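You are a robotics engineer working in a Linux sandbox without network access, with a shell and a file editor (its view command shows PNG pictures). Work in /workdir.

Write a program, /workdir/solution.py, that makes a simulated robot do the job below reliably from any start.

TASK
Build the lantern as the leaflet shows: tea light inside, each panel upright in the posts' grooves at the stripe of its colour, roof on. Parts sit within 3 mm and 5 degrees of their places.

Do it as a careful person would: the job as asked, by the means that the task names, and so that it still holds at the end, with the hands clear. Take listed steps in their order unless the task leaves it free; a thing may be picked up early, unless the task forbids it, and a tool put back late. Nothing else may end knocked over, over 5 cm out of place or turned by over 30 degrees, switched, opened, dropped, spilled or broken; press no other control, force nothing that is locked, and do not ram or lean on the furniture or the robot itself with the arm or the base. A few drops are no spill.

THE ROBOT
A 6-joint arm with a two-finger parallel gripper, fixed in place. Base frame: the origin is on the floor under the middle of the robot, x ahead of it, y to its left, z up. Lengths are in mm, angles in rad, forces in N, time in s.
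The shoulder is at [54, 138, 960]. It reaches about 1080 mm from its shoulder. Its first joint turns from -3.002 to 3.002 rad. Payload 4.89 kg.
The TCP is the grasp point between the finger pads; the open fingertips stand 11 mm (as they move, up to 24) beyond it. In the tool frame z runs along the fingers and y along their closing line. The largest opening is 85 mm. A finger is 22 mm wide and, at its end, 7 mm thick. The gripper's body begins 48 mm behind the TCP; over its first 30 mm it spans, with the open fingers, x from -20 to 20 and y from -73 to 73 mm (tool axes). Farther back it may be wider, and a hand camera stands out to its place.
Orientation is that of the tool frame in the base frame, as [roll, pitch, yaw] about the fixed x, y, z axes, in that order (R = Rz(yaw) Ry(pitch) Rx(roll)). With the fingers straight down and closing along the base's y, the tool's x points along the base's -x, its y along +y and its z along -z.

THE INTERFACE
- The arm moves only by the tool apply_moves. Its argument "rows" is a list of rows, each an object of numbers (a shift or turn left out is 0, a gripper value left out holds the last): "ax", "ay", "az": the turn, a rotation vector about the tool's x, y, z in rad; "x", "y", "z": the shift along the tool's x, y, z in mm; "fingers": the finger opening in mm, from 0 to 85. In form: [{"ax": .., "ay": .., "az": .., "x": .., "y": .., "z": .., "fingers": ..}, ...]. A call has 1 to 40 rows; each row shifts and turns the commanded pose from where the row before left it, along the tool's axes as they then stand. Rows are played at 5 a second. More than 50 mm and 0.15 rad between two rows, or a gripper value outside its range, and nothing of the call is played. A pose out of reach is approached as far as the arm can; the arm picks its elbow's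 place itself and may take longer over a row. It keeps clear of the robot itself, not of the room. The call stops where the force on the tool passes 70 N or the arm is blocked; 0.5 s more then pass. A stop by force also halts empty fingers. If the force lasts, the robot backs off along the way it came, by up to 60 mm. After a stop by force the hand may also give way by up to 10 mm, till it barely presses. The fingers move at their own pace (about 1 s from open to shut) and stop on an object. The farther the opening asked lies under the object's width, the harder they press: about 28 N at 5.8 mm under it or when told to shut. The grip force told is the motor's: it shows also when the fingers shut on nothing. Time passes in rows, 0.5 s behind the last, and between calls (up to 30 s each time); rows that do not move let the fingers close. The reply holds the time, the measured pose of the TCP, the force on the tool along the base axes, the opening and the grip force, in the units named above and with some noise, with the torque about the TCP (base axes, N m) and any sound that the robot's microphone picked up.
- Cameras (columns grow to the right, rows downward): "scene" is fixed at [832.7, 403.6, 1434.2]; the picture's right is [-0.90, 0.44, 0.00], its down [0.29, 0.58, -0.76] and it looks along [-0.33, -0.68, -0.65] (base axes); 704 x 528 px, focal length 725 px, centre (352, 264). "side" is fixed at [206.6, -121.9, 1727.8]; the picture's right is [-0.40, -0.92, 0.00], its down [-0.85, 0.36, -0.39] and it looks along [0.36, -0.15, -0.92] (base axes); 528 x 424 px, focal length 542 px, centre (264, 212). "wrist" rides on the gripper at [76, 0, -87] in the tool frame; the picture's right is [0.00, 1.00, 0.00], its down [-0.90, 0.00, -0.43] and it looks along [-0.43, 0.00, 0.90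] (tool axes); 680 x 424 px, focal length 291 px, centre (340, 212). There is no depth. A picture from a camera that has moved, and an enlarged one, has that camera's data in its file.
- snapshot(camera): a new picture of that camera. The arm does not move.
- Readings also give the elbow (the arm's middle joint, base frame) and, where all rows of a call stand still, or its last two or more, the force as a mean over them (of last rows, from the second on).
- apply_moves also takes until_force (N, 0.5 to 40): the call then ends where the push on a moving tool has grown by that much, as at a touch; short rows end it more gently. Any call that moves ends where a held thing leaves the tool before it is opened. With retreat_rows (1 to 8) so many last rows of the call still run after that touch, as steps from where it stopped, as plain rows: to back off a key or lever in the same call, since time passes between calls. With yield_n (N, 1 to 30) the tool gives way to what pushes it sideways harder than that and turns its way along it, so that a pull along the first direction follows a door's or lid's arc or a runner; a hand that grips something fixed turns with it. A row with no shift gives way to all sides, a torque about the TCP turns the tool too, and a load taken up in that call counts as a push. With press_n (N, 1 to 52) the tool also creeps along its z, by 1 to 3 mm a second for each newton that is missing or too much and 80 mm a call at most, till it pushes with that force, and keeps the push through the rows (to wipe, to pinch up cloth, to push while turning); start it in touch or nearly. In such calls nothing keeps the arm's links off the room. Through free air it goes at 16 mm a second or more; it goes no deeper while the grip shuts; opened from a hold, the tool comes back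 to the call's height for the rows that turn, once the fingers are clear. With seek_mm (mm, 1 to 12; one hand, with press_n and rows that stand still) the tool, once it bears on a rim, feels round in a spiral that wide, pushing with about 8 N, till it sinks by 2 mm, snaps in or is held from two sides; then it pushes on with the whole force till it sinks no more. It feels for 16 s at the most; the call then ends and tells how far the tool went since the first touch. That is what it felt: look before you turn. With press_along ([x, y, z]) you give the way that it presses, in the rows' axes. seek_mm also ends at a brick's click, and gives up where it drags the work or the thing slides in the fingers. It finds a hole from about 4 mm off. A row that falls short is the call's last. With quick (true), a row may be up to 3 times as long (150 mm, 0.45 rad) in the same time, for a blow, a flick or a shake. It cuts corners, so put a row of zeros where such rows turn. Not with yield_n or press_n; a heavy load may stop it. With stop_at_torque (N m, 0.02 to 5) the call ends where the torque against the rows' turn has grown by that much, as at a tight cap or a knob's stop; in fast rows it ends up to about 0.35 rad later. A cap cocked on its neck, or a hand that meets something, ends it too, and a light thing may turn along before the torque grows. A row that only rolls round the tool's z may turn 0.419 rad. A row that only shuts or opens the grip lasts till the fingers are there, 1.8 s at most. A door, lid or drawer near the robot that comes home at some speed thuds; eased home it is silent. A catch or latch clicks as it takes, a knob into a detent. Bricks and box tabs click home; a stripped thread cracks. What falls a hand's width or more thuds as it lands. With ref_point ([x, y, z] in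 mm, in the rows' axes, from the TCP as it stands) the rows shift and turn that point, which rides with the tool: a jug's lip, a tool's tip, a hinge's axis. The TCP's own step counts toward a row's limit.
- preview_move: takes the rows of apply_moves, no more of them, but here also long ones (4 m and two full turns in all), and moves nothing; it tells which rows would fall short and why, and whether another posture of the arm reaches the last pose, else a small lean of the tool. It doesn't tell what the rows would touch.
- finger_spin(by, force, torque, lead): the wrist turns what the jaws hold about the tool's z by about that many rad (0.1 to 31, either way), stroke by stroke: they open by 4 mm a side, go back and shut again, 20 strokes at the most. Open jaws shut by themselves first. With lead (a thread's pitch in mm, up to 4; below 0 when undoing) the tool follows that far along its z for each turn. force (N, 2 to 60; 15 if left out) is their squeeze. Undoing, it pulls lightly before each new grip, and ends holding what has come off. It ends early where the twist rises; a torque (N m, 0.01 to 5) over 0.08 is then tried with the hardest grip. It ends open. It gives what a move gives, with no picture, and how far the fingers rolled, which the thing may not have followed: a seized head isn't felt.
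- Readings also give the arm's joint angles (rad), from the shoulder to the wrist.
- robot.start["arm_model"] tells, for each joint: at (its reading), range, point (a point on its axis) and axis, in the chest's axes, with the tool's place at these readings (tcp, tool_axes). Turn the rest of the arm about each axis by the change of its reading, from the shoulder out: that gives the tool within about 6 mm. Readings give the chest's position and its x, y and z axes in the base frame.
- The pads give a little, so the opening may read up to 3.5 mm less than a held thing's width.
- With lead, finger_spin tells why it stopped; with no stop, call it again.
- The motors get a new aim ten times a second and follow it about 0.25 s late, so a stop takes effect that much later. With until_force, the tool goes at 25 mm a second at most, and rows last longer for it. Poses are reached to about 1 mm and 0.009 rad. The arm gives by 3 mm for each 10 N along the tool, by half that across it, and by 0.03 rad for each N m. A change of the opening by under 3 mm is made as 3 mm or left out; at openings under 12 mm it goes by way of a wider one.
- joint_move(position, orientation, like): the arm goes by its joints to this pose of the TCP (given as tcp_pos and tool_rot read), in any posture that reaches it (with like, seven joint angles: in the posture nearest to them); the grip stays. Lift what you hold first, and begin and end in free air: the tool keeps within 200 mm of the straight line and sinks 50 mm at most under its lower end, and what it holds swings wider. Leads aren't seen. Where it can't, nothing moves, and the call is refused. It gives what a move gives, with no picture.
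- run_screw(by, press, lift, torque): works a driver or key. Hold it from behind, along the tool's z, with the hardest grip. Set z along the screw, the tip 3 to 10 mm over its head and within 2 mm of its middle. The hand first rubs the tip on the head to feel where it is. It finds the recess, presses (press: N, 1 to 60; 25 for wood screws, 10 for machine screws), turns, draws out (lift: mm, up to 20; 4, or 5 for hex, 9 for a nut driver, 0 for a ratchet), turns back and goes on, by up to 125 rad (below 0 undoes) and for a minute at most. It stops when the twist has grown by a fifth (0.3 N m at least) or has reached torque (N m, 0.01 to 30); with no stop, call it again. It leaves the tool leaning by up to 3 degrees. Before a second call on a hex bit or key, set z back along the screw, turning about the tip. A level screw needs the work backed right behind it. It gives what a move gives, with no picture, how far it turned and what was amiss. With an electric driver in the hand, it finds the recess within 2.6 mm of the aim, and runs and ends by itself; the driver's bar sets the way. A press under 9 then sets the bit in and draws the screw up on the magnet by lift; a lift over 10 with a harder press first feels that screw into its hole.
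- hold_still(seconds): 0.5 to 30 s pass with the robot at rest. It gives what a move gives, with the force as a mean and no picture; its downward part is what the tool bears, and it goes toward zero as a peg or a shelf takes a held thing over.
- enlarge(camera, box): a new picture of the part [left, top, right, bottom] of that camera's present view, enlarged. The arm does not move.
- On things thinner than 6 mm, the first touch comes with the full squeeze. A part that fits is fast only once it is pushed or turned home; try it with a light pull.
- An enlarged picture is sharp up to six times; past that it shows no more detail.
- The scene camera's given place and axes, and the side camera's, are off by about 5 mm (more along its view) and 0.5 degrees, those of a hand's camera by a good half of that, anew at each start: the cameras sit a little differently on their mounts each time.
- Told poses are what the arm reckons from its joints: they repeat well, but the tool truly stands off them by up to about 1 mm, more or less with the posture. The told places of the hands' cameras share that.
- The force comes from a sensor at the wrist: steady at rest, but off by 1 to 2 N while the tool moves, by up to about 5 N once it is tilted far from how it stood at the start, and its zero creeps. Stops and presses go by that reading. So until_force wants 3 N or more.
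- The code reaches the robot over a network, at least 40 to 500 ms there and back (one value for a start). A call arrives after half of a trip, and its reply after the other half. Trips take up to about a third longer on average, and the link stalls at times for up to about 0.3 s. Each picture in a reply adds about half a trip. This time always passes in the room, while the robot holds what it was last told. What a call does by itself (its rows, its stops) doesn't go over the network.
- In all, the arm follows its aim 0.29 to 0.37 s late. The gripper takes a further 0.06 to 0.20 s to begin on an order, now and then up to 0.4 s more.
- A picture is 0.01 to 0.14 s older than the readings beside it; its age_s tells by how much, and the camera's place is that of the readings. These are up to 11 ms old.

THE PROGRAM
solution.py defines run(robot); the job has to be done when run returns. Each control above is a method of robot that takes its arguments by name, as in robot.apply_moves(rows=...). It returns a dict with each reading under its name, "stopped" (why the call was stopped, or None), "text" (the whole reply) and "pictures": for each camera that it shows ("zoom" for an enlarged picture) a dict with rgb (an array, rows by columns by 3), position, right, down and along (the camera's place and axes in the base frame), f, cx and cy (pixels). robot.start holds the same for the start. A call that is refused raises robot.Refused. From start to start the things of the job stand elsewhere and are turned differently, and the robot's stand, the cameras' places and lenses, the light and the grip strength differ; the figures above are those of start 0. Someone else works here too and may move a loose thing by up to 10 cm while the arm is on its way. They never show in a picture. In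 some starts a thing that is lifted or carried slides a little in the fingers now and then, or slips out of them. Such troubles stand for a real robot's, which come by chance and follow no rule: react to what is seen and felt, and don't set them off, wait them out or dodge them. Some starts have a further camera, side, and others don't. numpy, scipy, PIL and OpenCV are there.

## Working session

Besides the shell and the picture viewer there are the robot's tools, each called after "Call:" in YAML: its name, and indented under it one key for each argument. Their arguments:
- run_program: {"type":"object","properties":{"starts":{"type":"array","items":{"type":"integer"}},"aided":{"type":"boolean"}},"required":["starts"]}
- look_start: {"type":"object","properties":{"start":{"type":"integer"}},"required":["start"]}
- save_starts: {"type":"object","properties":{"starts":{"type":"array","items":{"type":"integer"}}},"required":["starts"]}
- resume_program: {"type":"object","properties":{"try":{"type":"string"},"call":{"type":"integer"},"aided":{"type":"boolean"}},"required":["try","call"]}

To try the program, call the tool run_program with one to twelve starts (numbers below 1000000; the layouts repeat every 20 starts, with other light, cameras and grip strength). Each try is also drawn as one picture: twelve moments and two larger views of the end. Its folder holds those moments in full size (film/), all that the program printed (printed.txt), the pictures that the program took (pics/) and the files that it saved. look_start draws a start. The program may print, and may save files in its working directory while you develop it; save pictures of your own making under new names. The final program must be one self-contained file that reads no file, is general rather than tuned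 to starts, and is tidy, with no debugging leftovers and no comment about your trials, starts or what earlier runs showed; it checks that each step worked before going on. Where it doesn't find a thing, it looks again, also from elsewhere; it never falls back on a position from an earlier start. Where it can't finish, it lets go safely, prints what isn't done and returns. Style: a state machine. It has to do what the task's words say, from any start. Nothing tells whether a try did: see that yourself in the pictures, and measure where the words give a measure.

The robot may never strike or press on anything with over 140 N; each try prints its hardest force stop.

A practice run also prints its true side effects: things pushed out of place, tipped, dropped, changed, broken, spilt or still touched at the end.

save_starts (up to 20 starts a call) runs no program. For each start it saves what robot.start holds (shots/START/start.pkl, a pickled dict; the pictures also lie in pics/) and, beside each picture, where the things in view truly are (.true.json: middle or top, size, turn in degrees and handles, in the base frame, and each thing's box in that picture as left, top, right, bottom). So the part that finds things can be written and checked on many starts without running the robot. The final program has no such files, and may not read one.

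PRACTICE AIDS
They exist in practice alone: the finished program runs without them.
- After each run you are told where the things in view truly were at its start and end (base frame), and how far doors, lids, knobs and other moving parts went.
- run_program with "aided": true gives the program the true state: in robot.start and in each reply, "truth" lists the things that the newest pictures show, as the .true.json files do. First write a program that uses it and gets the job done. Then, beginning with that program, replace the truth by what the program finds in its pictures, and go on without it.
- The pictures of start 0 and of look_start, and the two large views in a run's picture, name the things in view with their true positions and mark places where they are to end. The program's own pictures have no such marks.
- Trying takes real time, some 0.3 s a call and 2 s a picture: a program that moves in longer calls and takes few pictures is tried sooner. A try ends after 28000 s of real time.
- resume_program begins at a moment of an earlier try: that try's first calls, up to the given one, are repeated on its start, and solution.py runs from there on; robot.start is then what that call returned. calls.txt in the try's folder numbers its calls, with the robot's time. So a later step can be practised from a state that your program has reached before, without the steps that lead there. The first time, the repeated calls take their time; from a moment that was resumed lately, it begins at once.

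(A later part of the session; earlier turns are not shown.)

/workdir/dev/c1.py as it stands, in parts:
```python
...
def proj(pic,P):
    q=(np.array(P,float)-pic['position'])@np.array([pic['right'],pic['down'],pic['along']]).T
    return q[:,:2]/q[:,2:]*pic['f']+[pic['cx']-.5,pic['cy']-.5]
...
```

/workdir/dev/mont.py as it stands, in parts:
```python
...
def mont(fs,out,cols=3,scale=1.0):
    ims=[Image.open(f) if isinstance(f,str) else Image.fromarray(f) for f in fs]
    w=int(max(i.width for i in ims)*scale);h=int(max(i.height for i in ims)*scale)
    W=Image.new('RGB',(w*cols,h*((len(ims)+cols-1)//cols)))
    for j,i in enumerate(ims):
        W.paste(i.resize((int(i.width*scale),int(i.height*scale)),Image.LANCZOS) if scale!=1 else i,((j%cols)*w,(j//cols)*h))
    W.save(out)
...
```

View /workdir/pics/a.png

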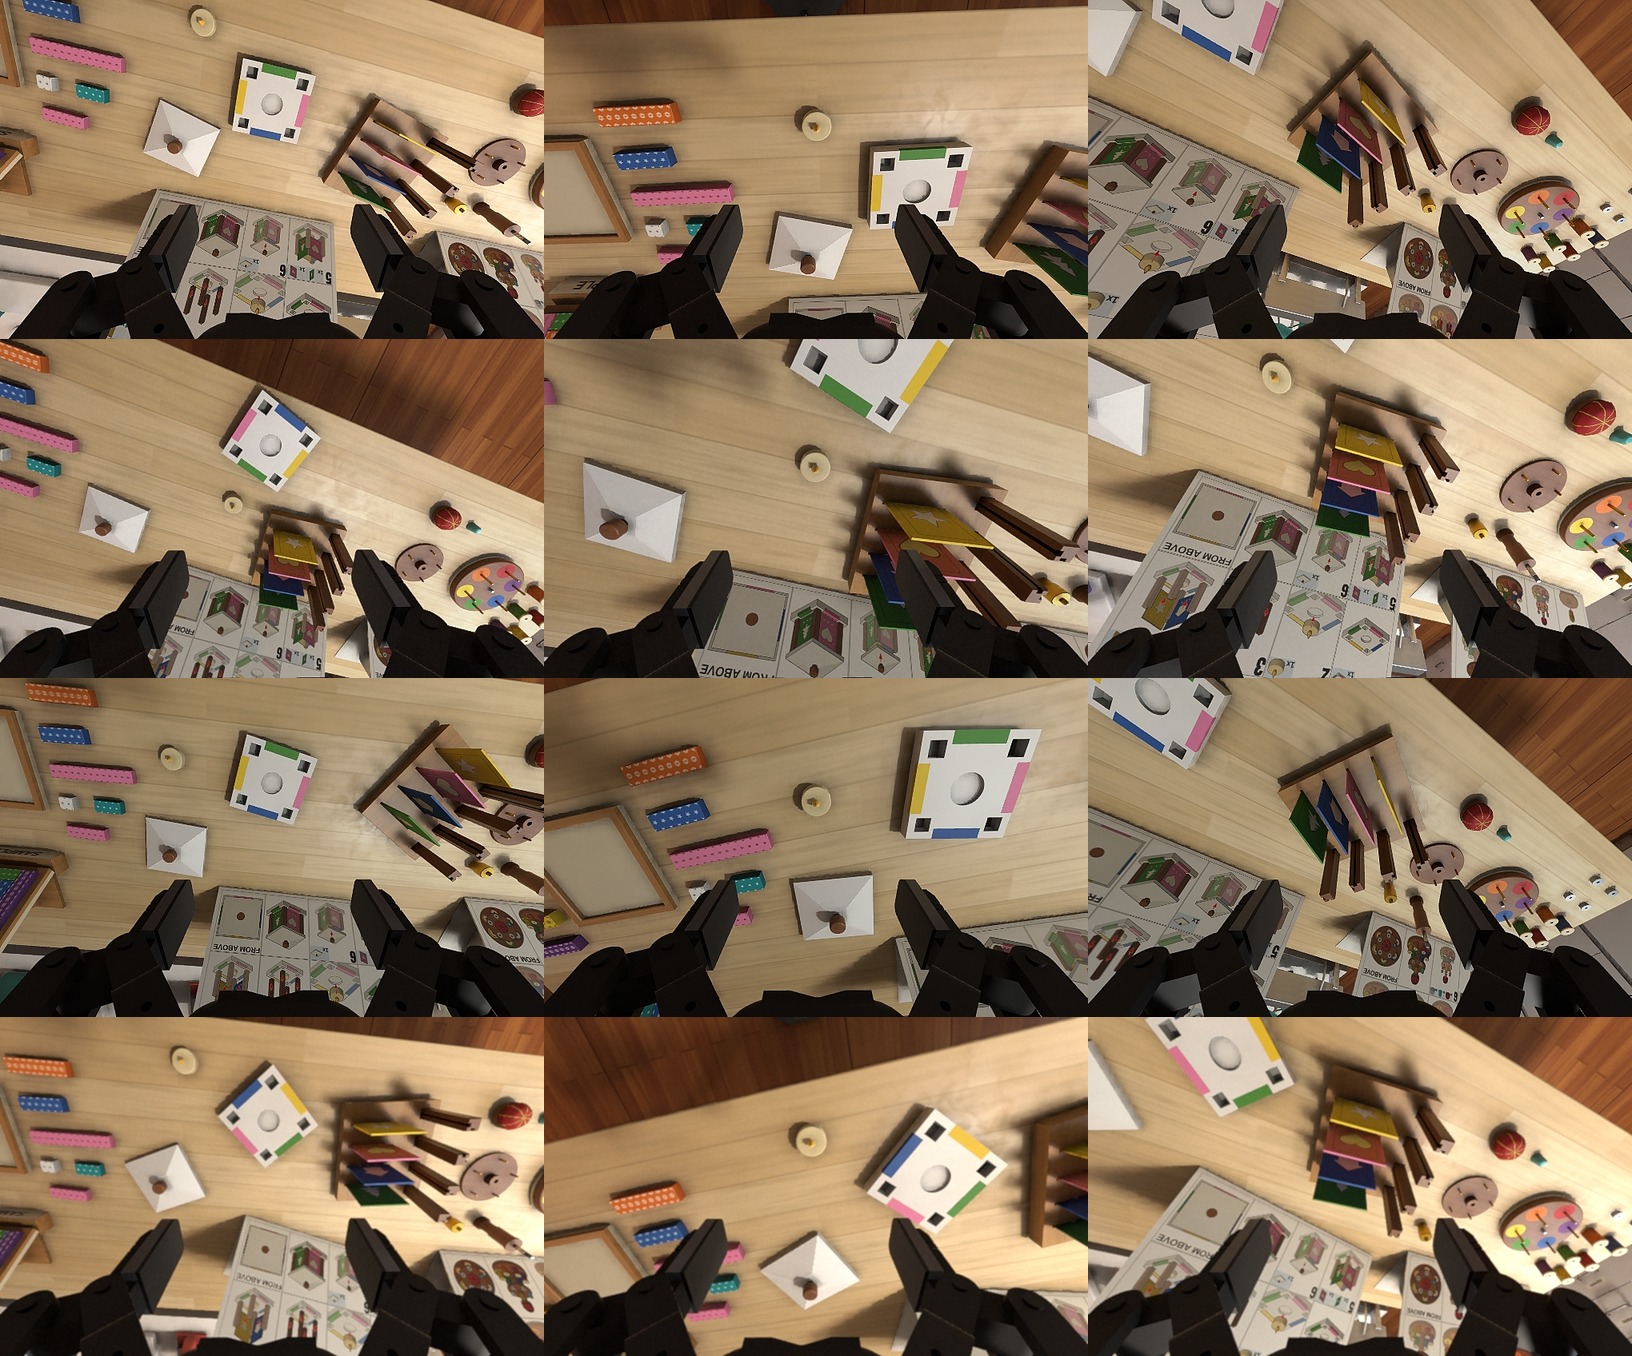

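```bash
cd /workdir; cat > src/a_geometry.py <<'EOF'
"""Builds the lantern: tea light, four grooved posts, four panels, roof.

Parts are found by colour patterns and measured by fitting their edges in
pictures of the hand camera. Poses are 4 x 4 matrices, in mm and rad.
"""
from functools import cached_property
from itertools import product

import cv2
import numpy as np
from scipy.spatial.transform import Rotation

QUARTER = np.pi / 2
UP = np.array([0.0, 0.0, 1.0])


# ---------------------------------------------------------------- poses

def frame(position=(0, 0, 0), turn=(0, 0, 0)):
    """The pose (or poses) with this position and rotation vector."""
    position, turn = np.broadcast_arrays(np.array(position, float), np.array(turn, float))
    pose = np.zeros(position.shape[:-1] + (4, 4))
    pose[..., :3, :3] = Rotation.from_rotvec(turn.copy()).as_matrix()
    pose[..., :3, 3] = position
    pose[..., 3, 3] = 1
    return pose


def from_axes(position, axes):
    pose = frame(position)
    pose[:3, :3] = Rotation.from_matrix(np.transpose(axes)).as_matrix()
    return pose


def upright(x=0, y=0, z=0, yaw=0):
    return frame((x, y, z), (0, 0, yaw))


def inverse(pose):
    return np.linalg.inv(pose)


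def place(pose, points):
    return np.asarray(points, float) @ pose[:3, :3].T + pose[:3, 3]


def origin(pose):
    return pose[:3, 3].copy()


def turn_of(pose):
    return Rotation.from_matrix(pose[:3, :3]).as_rotvec()


def yaw_of(pose):
    return np.arctan2(pose[1, 0], pose[0, 0])


def lean_of(pose):
    return np.arccos(np.clip(pose[2, 2], -1, 1))


def lifted(pose, height):
    return frame((0, 0, height)) @ pose


def length(vector):
    return float(np.linalg.norm(vector))


def gap(one, other):
    """The distance and the angle between two poses."""
    return length(origin(one) - origin(other)), length(turn_of(inverse(one) @ other))


def grid(*axes):
    return np.array(list(product(*map(np.atleast_1d, axes))), float)


def circle(radius, z, count=12):
    angles = np.linspace(0, 2 * np.pi, count, endpoint=False)
    return np.c_[radius * np.cos(angles), radius * np.sin(angles), np.full(count, z)]


def fourfold(points):
    return np.concatenate([place(upright(yaw=k * QUARTER), points) for k in range(4)])


EOF
cat > src/b_vision.py <<'EOF'
# ---------------------------------------------------------------- pictures

class Shot:
    """A picture with its camera; mount corrects the camera's told pose."""

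    def __init__(self, picture, mount=np.eye(4), wood=None):
        self.told = from_axes(picture["position"], [picture[k] for k in ("right", "down", "along")])
        self.eye = self.told @ mount
        self.focal = picture["f"]
        self.centre = np.array([picture["cx"], picture["cy"]]) - 0.5
        self.rgb = cv2.GaussianBlur(picture["rgb"].astype(np.float32), (0, 0), 0.8)
        self.size = np.array(self.rgb.shape[1::-1])
        self.wood = wood
        self.covers = []

    def project(self, points, eye=None):
        local = place(inverse(self.eye if eye is None else eye), points)
        return local[..., :2] / np.maximum(local[..., 2:], 1) * self.focal + self.centre

    def scale(self, points):
        """Pixels for each mm at these points."""
        return self.focal / np.maximum(place(inverse(self.eye), points)[..., 2], 1)

    def sees(self, points, solids=()):
        """Which points are in the picture and behind no box, given as (pose, half sizes)."""
        pixels = self.project(points)
        seen = np.all((pixels > 4) & (pixels < self.size - 5), axis=1)
        for pose, half in [*solids, *self.covers]:
            start = place(inverse(pose), points)
            ray = place(inverse(pose), origin(self.eye)) - start + 1e-9
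            low, high = (-np.array(half) - start) / ray, (np.array(half) - start) / ray
            enter, leave = np.minimum(low, high).max(1), np.maximum(low, high).min(1)
            seen &= (leave < np.maximum(enter, 0)) | (enter > 1)
        return seen

    def normals(self, points, tangents):
        along = self.project(points + 0.1 * tangents) - self.project(points)
        along /= np.linalg.norm(along, axis=-1, keepdims=True) + 1e-12
        return along[..., ::-1] * [1, -1]

    def edges_near(self, pixels, normals, reach):
        """For each pixel, the offset along its normal to the likeliest edge, or nan."""
        span = np.ceil(reach.max()) + 2
        steps = np.arange(-span, span + 0.1, 0.5)
        line = pixels[:, None] + normals[:, None] * steps[:, None]
        along = (normals[:, ::-1] * [1, -1])[:, None]
        profile = np.mean([sample(self.rgb, line + k * along) for k in (-3, -1.5, 0, 1.5, 3)], axis=0)
        slope = np.linalg.norm(profile[:, 4:] - profile[:, :-4], axis=2)
        left, middle, right, steps = slope[:, :-2], slope[:, 1:-1], slope[:, 2:], steps[3:-3]
        nearness = steps / reach[:, None]
        merit = middle / (middle + 12) * np.exp(-1.2 * nearness ** 2)
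        merit *= (middle >= left) & (middle > right) & (middle > 4) & (abs(nearness) <= 1)
        best = np.arange(len(pixels)), merit.argmax(1)
        bend = np.minimum(left[best] - 2 * middle[best] + right[best], -1e-6)
        offset = steps[best[1]] + 0.25 * (left[best] - right[best]) / bend
        return np.where(merit[best] > 0, offset, np.nan)

    def edge_directions(self, blur):
        """Each pixel's edge normal as a doubled angle, with a length of 1 for a clear edge."""
        gx, gy = (cv2.Sobel(self.rgb, -1, *order, scale=0.125) for order in ((1, 0), (0, 1)))
        xx, xy, yy = (gx * gx).sum(2), (gx * gy).sum(2), (gy * gy).sum(2)
        power = xx + yy + 12
        return cv2.GaussianBlur(np.dstack([(xx - yy) / power, 2 * xy / power]), (0, 0), blur)

    @cached_property
    def chroma(self):
        red, green, blue = np.moveaxis(np.log(self.rgb + 6), 2, 0)
        return np.dstack([green - red, blue - green])

    def wood_chroma(self):
        """The commonest light, warm tint: the table, as this camera renders it."""
        tints = self.chroma[self.rgb.mean(2) > 90]
        tint = np.array([-0.17, -0.3])
        for radius in (0.14, 0.08, 0.04):
            near = tints[np.linalg.norm(tints - tint, axis=1) < radius]
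            tint = np.median(near, axis=0) if len(near) > 500 else tint
        return tint

    @cached_property
    def colours(self):
        """For each colour's name, how much each pixel has that colour (0 to 1)."""
        wood = self.wood_chroma() if self.wood is None else self.wood
        a, b = np.moveaxis(self.chroma - wood.astype(np.float32), 2, 0)
        light = self.rgb.mean(2)
        return {
            "yellow": ramp(b, -0.25, -0.45) * ramp(abs(a + 0.05), 0.26, 0.18) * ramp(light, 25, 40),
            "green": ramp(a - 0.3 * b, 0.25, 0.4) * ramp(a, 0.15, 0.25) * ramp(a - b, 0.2, 0.35),
            "blue": ramp(b, 0.36, 0.48) * ramp(a, 0.0, 0.12) * ramp(light, 14, 22),
            "pink": ramp(b - a, 0.3, 0.45) * ramp(a, -0.12, -0.25) * ramp(light, 25, 40),
            "white": ramp(np.hypot(a - 0.12, b - 0.24), 0.17, 0.1) * ramp(light, 55, 85),
            "brown": ramp(a, -0.07, -0.14) * ramp(b - a, 0.42, 0.3) * ramp(b - a, -0.25, -0.12),
            "cream": ramp(a - 0.4 * b, 0.015, 0.045) * ramp(abs(b), 0.2, 0.12) * ramp(light, 55, 85),
            "flame": ramp(b, -0.08, -0.25) * ramp(abs(a + 0.07), 0.25, 0.15) * ramp(light, 40, 60),
        }

    def share(self, colour, points, solids=()):
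        """The share of the visible points that have this colour; nan if few are visible."""
        seen = self.sees(points, solids)
        if seen.mean() < 0.25:
            return np.nan
        return float(sample(self.colours[colour], self.project(points[seen])[None]).mean())


def ramp(values, zero, one):
    return np.clip((values - zero) / (one - zero), 0, 1)


def sample(image, pixels):
    return cv2.remap(image, pixels.astype(np.float32), None, cv2.INTER_LINEAR)


# ---------------------------------------------------------------- searching by colour

def search(shot, pattern, level, middle, radius, yaws, cell=3.0, count=3):
    """The best (score, pose) of a pattern that stands at this level, near middle.

    A pattern is a list of patches (colours, inside, outside): one of the colours
    shows at the points inside and not at the points outside.
    """
    pad = int(max(np.linalg.norm(np.vstack(patch[1:])[:, :2], axis=1).max() for patch in pattern) / cell) + 2
    half = int(radius / cell)
    side = 2 * half + 1
    steps = np.arange(-half - pad, half + pad + 1) * cell
    floor = np.dstack(np.meshgrid(middle[0] + steps, middle[1] + steps, level, indexing="ij"))
    layers = {}

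    def mean_over(colour, points):
        total = np.zeros((side, side), np.float32)
        for (i, j), z in zip(np.rint(points[:, :2] / cell).astype(int) + pad, points[:, 2].round()):
            if (colour, z) not in layers:
                layers[colour, z] = sample(shot.colours[colour], shot.project(floor + z * UP))
            total += layers[colour, z][i:i + side, j:j + side]
        return total / max(len(points), 1)

    scores = np.zeros((len(yaws), side, side), np.float32)
    for score, yaw in zip(scores, yaws):
        turned = upright(yaw=yaw)
        for colours, inside, outside in pattern:
            contrast = [mean_over(c, place(turned, inside)) - mean_over(c, place(turned, outside)) for c in colours]
            score += np.max(contrast, axis=0).clip(0) / len(pattern)
    found = []
    for _ in range(count):
        k, i, j = np.unravel_index(scores.argmax(), scores.shape)
        found.append((float(scores[k, i, j]), upright(*floor[i + pad, j + pad], yaws[k])))
        near = int(24 / cell)
        scores[:, max(i - near, 0):i + near + 1, max(j - near, 0):j + near + 1] = 0
    return found


# ---------------------------------------------------------------- measuring by edges

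def lines(corners, spacing, closed=False):
    """Edge samples (point, tangent) along a chain of corners."""
    corners = np.array(corners, float)
    edges = []
    for start, end in zip(corners, np.roll(corners, -1, axis=0) if closed else corners[1:]):
        count = max(2, round(length(end - start) / spacing))
        edges += [(start + (end - start) * (k + 1) / (count + 1), (end - start) / length(end - start))
                  for k in range(count)]
    return np.array(edges)


def ring(radius, z, count):
    points = circle(radius, z, count)
    return np.stack([points, np.cross(UP, points) / radius], axis=1)


def moved(pose, edges):
    return np.stack([place(pose, edges[:, 0]), edges[:, 1] @ pose[:3, :3].T], axis=1)


def all_round(edges):
    return np.concatenate([moved(upright(yaw=k * QUARTER), edges) for k in range(4)])


def carried(pose, solids):
    return [(pose @ box, half) for box, half in solids]


def adjust(views, model, spread, reaches):
    """Finds the unknowns that lay a model's edges on the pictures' edges.

    views holds (shot, visible); model(unknowns) gives the edges and each shot's
    camera pose; spread is how large each unknown is likely to be. Returns the
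    unknowns and the share of the visible edges that the pictures bear out.
    """
    spread = np.array(spread, float)
    free = np.flatnonzero(spread)
    unknowns = np.zeros(len(spread))
    views = [(k, shot, seen) for k, (shot, seen) in enumerate(views) if seen.any()]
    if sum(seen.sum() for _, _, seen in views) < 12:
        return unknowns, 0.0

    def pixels(values):
        edges, eyes = model(values)
        return [shot.project(edges[seen, 0], eyes[k]) for k, shot, seen in views]

    for reach in reaches:
        edges, start = model(unknowns)[0], pixels(unknowns)
        normals = [shot.normals(edges[seen, 0], edges[seen, 1]) for _, shot, seen in views]
        scales = [shot.scale(edges[seen, 0]) for _, shot, seen in views]
        offsets = np.concatenate([view[1].edges_near(at, normal, np.maximum(reach * scale, 1.5))
                                  for view, at, normal, scale in zip(views, start, normals, scales)])
        start, normals, scales = map(np.concatenate, (start, normals, scales))
        found = ~np.isnan(offsets)
        nudges = np.diag(spread)[free] * 1e-3
        slopes = np.array([((np.concatenate(pixels(unknowns + nudge)) - start) * normals).sum(1) * 1e3
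                           for nudge in nudges]).T[found]
        noise, width = (1 + 0.25 * scales)[found], np.maximum(0.3 * reach * scales, 0.5)[found]
        step, misfit = np.zeros(len(free)), offsets[found]
        for _ in range(5):
            weighted = slopes.T / (1 + (misfit / width) ** 2) / noise ** 2
            step = np.linalg.solve(weighted @ slopes + np.eye(len(free)),
                                   weighted @ offsets[found] - unknowns[free] / spread[free])
            misfit = offsets[found] - slopes @ step
        unknowns[free] += step * spread[free]
    return unknowns, float(np.sum(abs(misfit) < 0.6 + 0.12 * scales[found]) / len(found))


def fit(shots, shape, guess, spread, reaches, solids=(), pivot=None):
    """Refines a pose by shifts and turns in the pivot's axes; returns (quality, pose)."""
    pivot = guess if pivot is None else pivot
    local = inverse(pivot) @ guess
    solids = [*solids, *carried(guess, shape.solids)]
    views = [(shot, shot.sees(place(guess, shape.edges[:, 0]), solids)) for shot in shots]

    def pose(unknowns):
        return pivot @ frame(unknowns[:3], unknowns[3:]) @ local

    def model(unknowns):
        return moved(pose(unknowns), shape.edges), [shot.eye for shot in shots]

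    unknowns, quality = adjust(views, model, spread, reaches)
    return quality, pose(unknowns)


def sweep(shot, shape, guess, offsets, step, solids=(), pivot=None, count=1):
    """The poses, of those at these offsets (about step mm apart), whose edges match best."""
    pivot = guess if pivot is None else pivot
    edges = shape.edges[shot.sees(place(guess, shape.edges[:, 0]), [*solids, *carried(guess, shape.solids)])]
    if len(edges) < 12:
        return [guess]
    edges = edges[::len(edges) // 150 + 1]
    nx, ny = shot.normals(*moved(guess, edges).transpose(1, 0, 2)).T
    wanted = np.c_[nx * nx - ny * ny, 2 * nx * ny]
    field = shot.edge_directions(max(0.7, 0.5 * step * np.median(shot.scale(place(guess, edges[:, 0])))))
    poses = pivot @ frame(offsets[:, :3], offsets[:, 3:]) @ inverse(pivot) @ guess
    scores = []
    for batch in np.array_split(poses, len(poses) // 2000 + 1):
        points = edges[:, 0] @ batch[:, :3, :3].transpose(0, 2, 1) + batch[:, None, :3, 3]
        scores.append((sample(field, shot.project(points)) * wanted).sum(2).clip(0).mean(1))
    return list(poses[np.argsort(-np.concatenate(scores))[:count]])


EOF
cat > dev/m4.py <<'EOF'
import pickle,glob,sys
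exec(open('src/a_geometry.py').read()+open('src/b_vision.py').read())
np.set_printoptions(suppress=True,linewidth=200,precision=4)
def base_edges(g=np.zeros(6)):
    H0,sw,si,sc,sh,rr=np.array([63.72,29.85,49.93,44.82,9.23,19.6])+g;z=24
    return np.concatenate([all_round(np.concatenate([lines([(64,-sw,z),(64,sw,z),(si,sw,z),(si,-sw,z)],3.1,True),
      lines([(H0,sw,z),(H0,H0,z),(sw,H0,z)],3.1),lines([(sc-sh,sc-sh,z),(sc+sh,sc-sh,z),(sc+sh,sc+sh,z),(sc-sh,sc+sh,z)],3.5,True)])),ring(rr,z,32)])
def fingers(tool,w):
    return [(tool@frame((0,s*(w/2+9),6)),(14,9.5,21)) for s in(1,-1)]+[(tool@frame((0,s*(w/2+35),-55)),(21,35,50)) for s in(1,-1)]
def told_mount(s):
    am=s['arm_model'];chest=from_axes(s['chest position'],s['chest axes'])
    tool=from_axes(s['tcp_pos'],am['tool_axes'])
    return inverse(tool)@Shot(s['pictures']['wrist']).told
def calib(d,geo=0,use=None):
    s=d['start'];TM=told_mount(s);b=d['seen']['lantern base']
    shots=[Shot(l['pic']) for l in d['log'] if l['tag']=='cal']
    if use: shots=[shots[i] for i in use]
    for sh in shots: sh.covers=fingers(sh.told@inverse(TM),85)
    B=upright(*b['centre'][:2],735,np.radians(b['yaw']));M=np.eye(4)
    for reaches in((5,4,3,2),(1.5,1,.7,.5,.5)):
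        for sh in shots: sh.eye=sh.told@M
        views=[(sh,sh.sees(place(B,base_edges()[:,0]))) for sh in shots]
        model=lambda x:(moved(B@frame(x[:3],x[3:6]),base_edges(x[12:])),[sh.told@M@frame(x[6:9],x[9:12]) for sh in shots])
        x,q=adjust(views,model,[10,10,10,.002,.002,.03,3,3,3,.006,.006,.006]+[geo]*6,reaches)
        B=B@frame(x[:3],x[3:6]);M=M@frame(x[6:9],x[9:12])
    return B,M,TM,q,x[12:]
if __name__=='__main__':
  ims=[]
  for f in sorted(glob.glob('runs/009_*/log.pkl')):
    d=pickle.load(open(f,'rb'));b=d['seen']['lantern base']
    B,M,TM,q,g=calib(d,.5)
    print(round(q,2),'told',origin(TM).round(1),'true',origin(TM@M).round(2),(1000*turn_of(M)).round(1),'base',(origin(B)-[*b['centre'][:2],735]).round(2),(1000*B[:2,2]).round(1),g.round(2))
    l=[l for l in d['log'] if l['tag']=='finger'][0];sh=Shot(l['pic'],M);tool=sh.told@inverse(TM)
    im=l['pic']['rgb'].copy()
    for u in sh.project(place(tool,np.r_[lines([(11,-7.5,24),(11,7.5,24),(11,7.5,-13.5),(11,-7.5,-13.5)],1,True)[:,0]])): cv2.circle(im,tuple(np.rint(u).astype(int).tolist()),1,(255,0,0),-1)
    ims.append(im[:,200:480])
  sys.path.insert(0,'dev');from mont import mont;mont(ims,'pics/a.png',5)
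EOF
time python3 dev/m4.py
```

```text
0.99 told [ 75.7   0.3 -87.6] true [ 76.28  -0.3  -83.09] [4.7 3.1 0.4] base [-0.14 -0.2   0.58] [ 1.2 -1.2] [-0.12 -0.05 -0.08 -0.06 -0.02 -0.05]
0.98 told [ 76.9   0.  -87.5] true [ 75.29   1.96 -84.31] [-5.8  4.7 -2.5] base [-0.67  1.    0.51] [ 0.8 -0.2] [-0.14 -0.01 -0.14 -0.07  0.   -0.05]
0.99 told [ 76.1   0.4 -87.4] true [ 79.32  -1.29 -92.4 ] [-8.6  2.3 -1.4] base [0.77 0.19 1.18] [-2.   1.5] [-0.17  0.06 -0.17 -0.05  0.1   0.01]
1.0 told [ 76.   -0.1 -87.2] true [ 71.09  -0.6  -81.72] [ 1.4  1.  -0.8] base [ 0.57 -0.55  0.47] [ 1.  -0.1] [-0.12  0.01 -0.12 -0.04  0.03 -0.01]
1.0 told [ 76.1  -0.5 -87.1] true [ 76.22  -0.27 -84.21] [2.8 5.2 2.8] base [ 0.64 -0.98  0.53] [0.1 2.2] [-0.16  0.03 -0.16 -0.06  0.06 -0.01]
0.99 told [ 76.7  -0.3 -87.3] true [ 75.33   0.97 -89.17] [-6.2 -9.6  2.1] base [0.18 0.31 0.64] [-0.6 -1.4] [-0.17  0.05 -0.17 -0.05  0.09  0.01]
1.0 told [ 76.8   0.6 -87.4] true [ 75.91  -0.2  -91.16] [-1.   1.5 -2.1] base [-0.77  0.14  1.13] [0.4 1. ] [-0.18  0.05 -0.16 -0.06  0.09  0.  ]
0.99 told [ 76.5  -0.3 -87.2] true [ 72.63  -1.25 -86.23] [ 2.4 -3.2 -4.4] base [ 0.32 -1.2   0.77] [-0.2  2. ] [-0.13  0.03 -0.13 -0.04  0.06  0.01]
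0.99 told [ 76.1  -0.2 -87.1] true [ 72.98   3.52 -86.5 ] [-1.8  2.9  4.8] base [ 0.09 -0.22  0.67] [ 1.2 -0.1] [-0.1  -0.1  -0.08 -0.08 -0.09 -0.09]
0.97 told [ 75.8   0.2 -87.3] true [ 73.78   0.78 -81.94] [-2.2 -2.8  1.7] base [0.59 0.36 0.44] [ 1.5 -1.8] [-0.13  0.07 -0.15 -0.04  0.06 -0.  ]
real	0m7.703s
user	0m7.424s
sys	0m0.236s
```

View /workdir/pics/a.png

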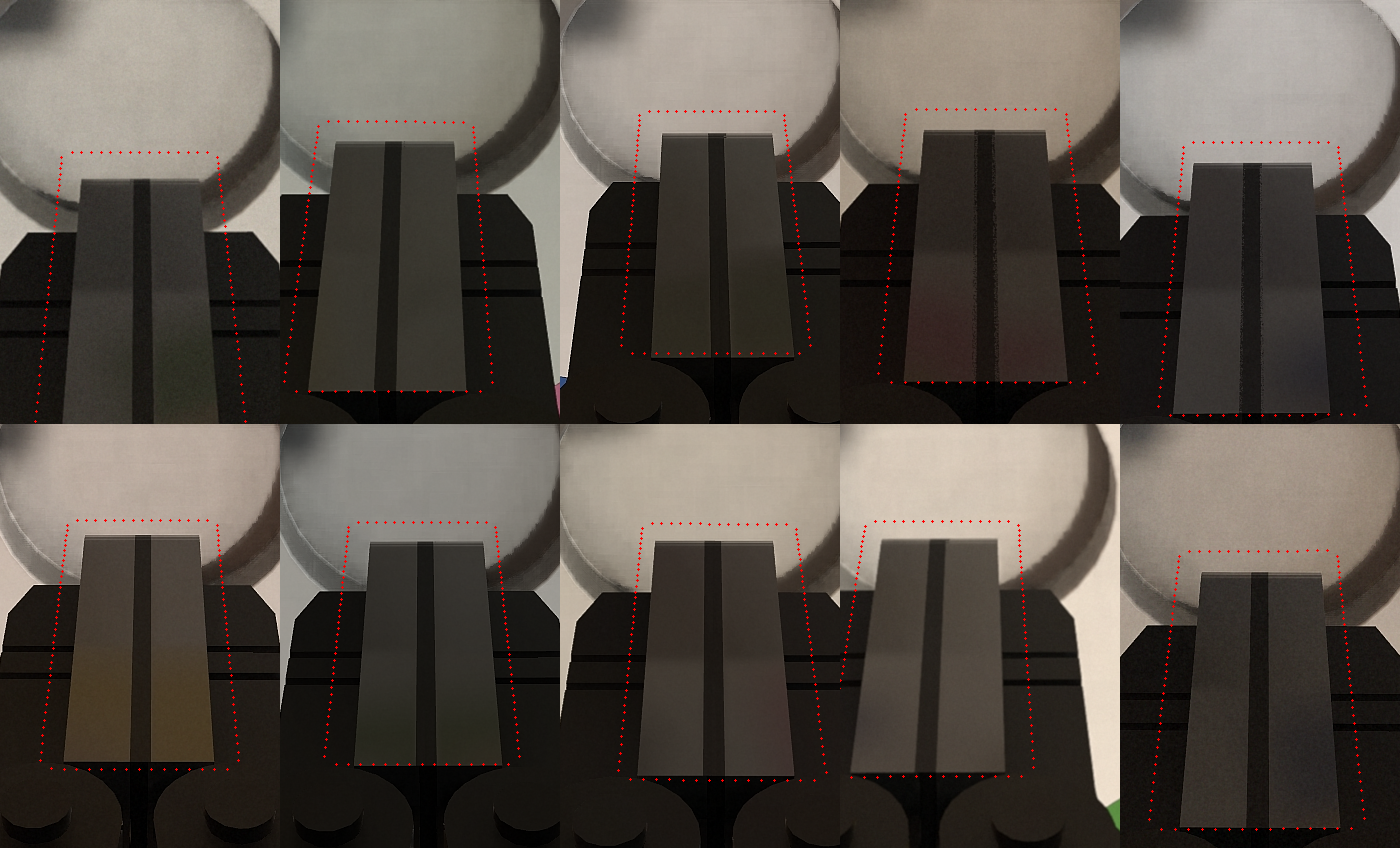

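```bash
cd /workdir; ls; ls src dev runs; cat src/a_geometry.py
```

```text
dev
dump.py
dump.txt
dump2.py
pics
runs
shots
solution.py
src
start0
dev:
c1.py
m1.py
m2.py
m3.py
m4.py
mont.py
x1.py
x2.py
x3.py
x4.py
x5.py
x6.py
xlib.py

runs:
002_start3
003_start0
004_start0
005_start0
006_start0
007_start0
008_start3
009_start20
009_start21
009_start22
009_start23
009_start24
009_start25
009_start26
009_start27
009_start28
009_start29

src:
a_geometry.py
b_vision.py
"""Builds the lantern: tea light, four grooved posts, four panels, roof.

Parts are found by colour patterns and measured by fitting their edges in
pictures of the hand camera. Poses are 4 x 4 matrices, in mm and rad.
"""
from functools import cached_property
from itertools import product

import cv2
import numpy as np
from scipy.spatial.transform import Rotation

QUARTER = np.pi / 2
UP = np.array([0.0, 0.0, 1.0])


# ---------------------------------------------------------------- poses

def frame(position=(0, 0, 0), turn=(0, 0, 0)):
    """The pose (or poses) with this position and rotation vector."""
    position, turn = np.broadcast_arrays(np.array(position, float), np.array(turn, float))
    pose = np.zeros(position.shape[:-1] + (4, 4))
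    pose[..., :3, :3] = Rotation.from_rotvec(turn.copy()).as_matrix()
    pose[..., :3, 3] = position
    pose[..., 3, 3] = 1
    return pose


def from_axes(position, axes):
    pose = frame(position)
    pose[:3, :3] = Rotation.from_matrix(np.transpose(axes)).as_matrix()
    return pose


def upright(x=0, y=0, z=0, yaw=0):
    return frame((x, y, z), (0, 0, yaw))


def inverse(pose):
    return np.linalg.inv(pose)


def place(pose, points):
    return np.asarray(points, float) @ pose[:3, :3].T + pose[:3, 3]


def origin(pose):
    return pose[:3, 3].copy()


def turn_of(pose):
    return Rotation.from_matrix(pose[:3, :3]).as_rotvec()


def yaw_of(pose):
    return np.arctan2(pose[1, 0], pose[0, 0])


def lean_of(pose):
    return np.arccos(np.clip(pose[2, 2], -1, 1))


def lifted(pose, height):
    return frame((0, 0, height)) @ pose


def length(vector):
    return float(np.linalg.norm(vector))


def gap(one, other):
    """The distance and the angle between two poses."""
    return length(origin(one) - origin(other)), length(turn_of(inverse(one) @ other))


def grid(*axes):
    return np.array(list(product(*map(np.atleast_1d, axes))), float)


def circle(radius, z, count=12):
    angles = np.linspace(0, 2 * np.pi, count, endpoint=False)
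    return np.c_[radius * np.cos(angles), radius * np.sin(angles), np.full(count, z)]


def fourfold(points):
    return np.concatenate([place(upright(yaw=k * QUARTER), points) for k in range(4)])
```

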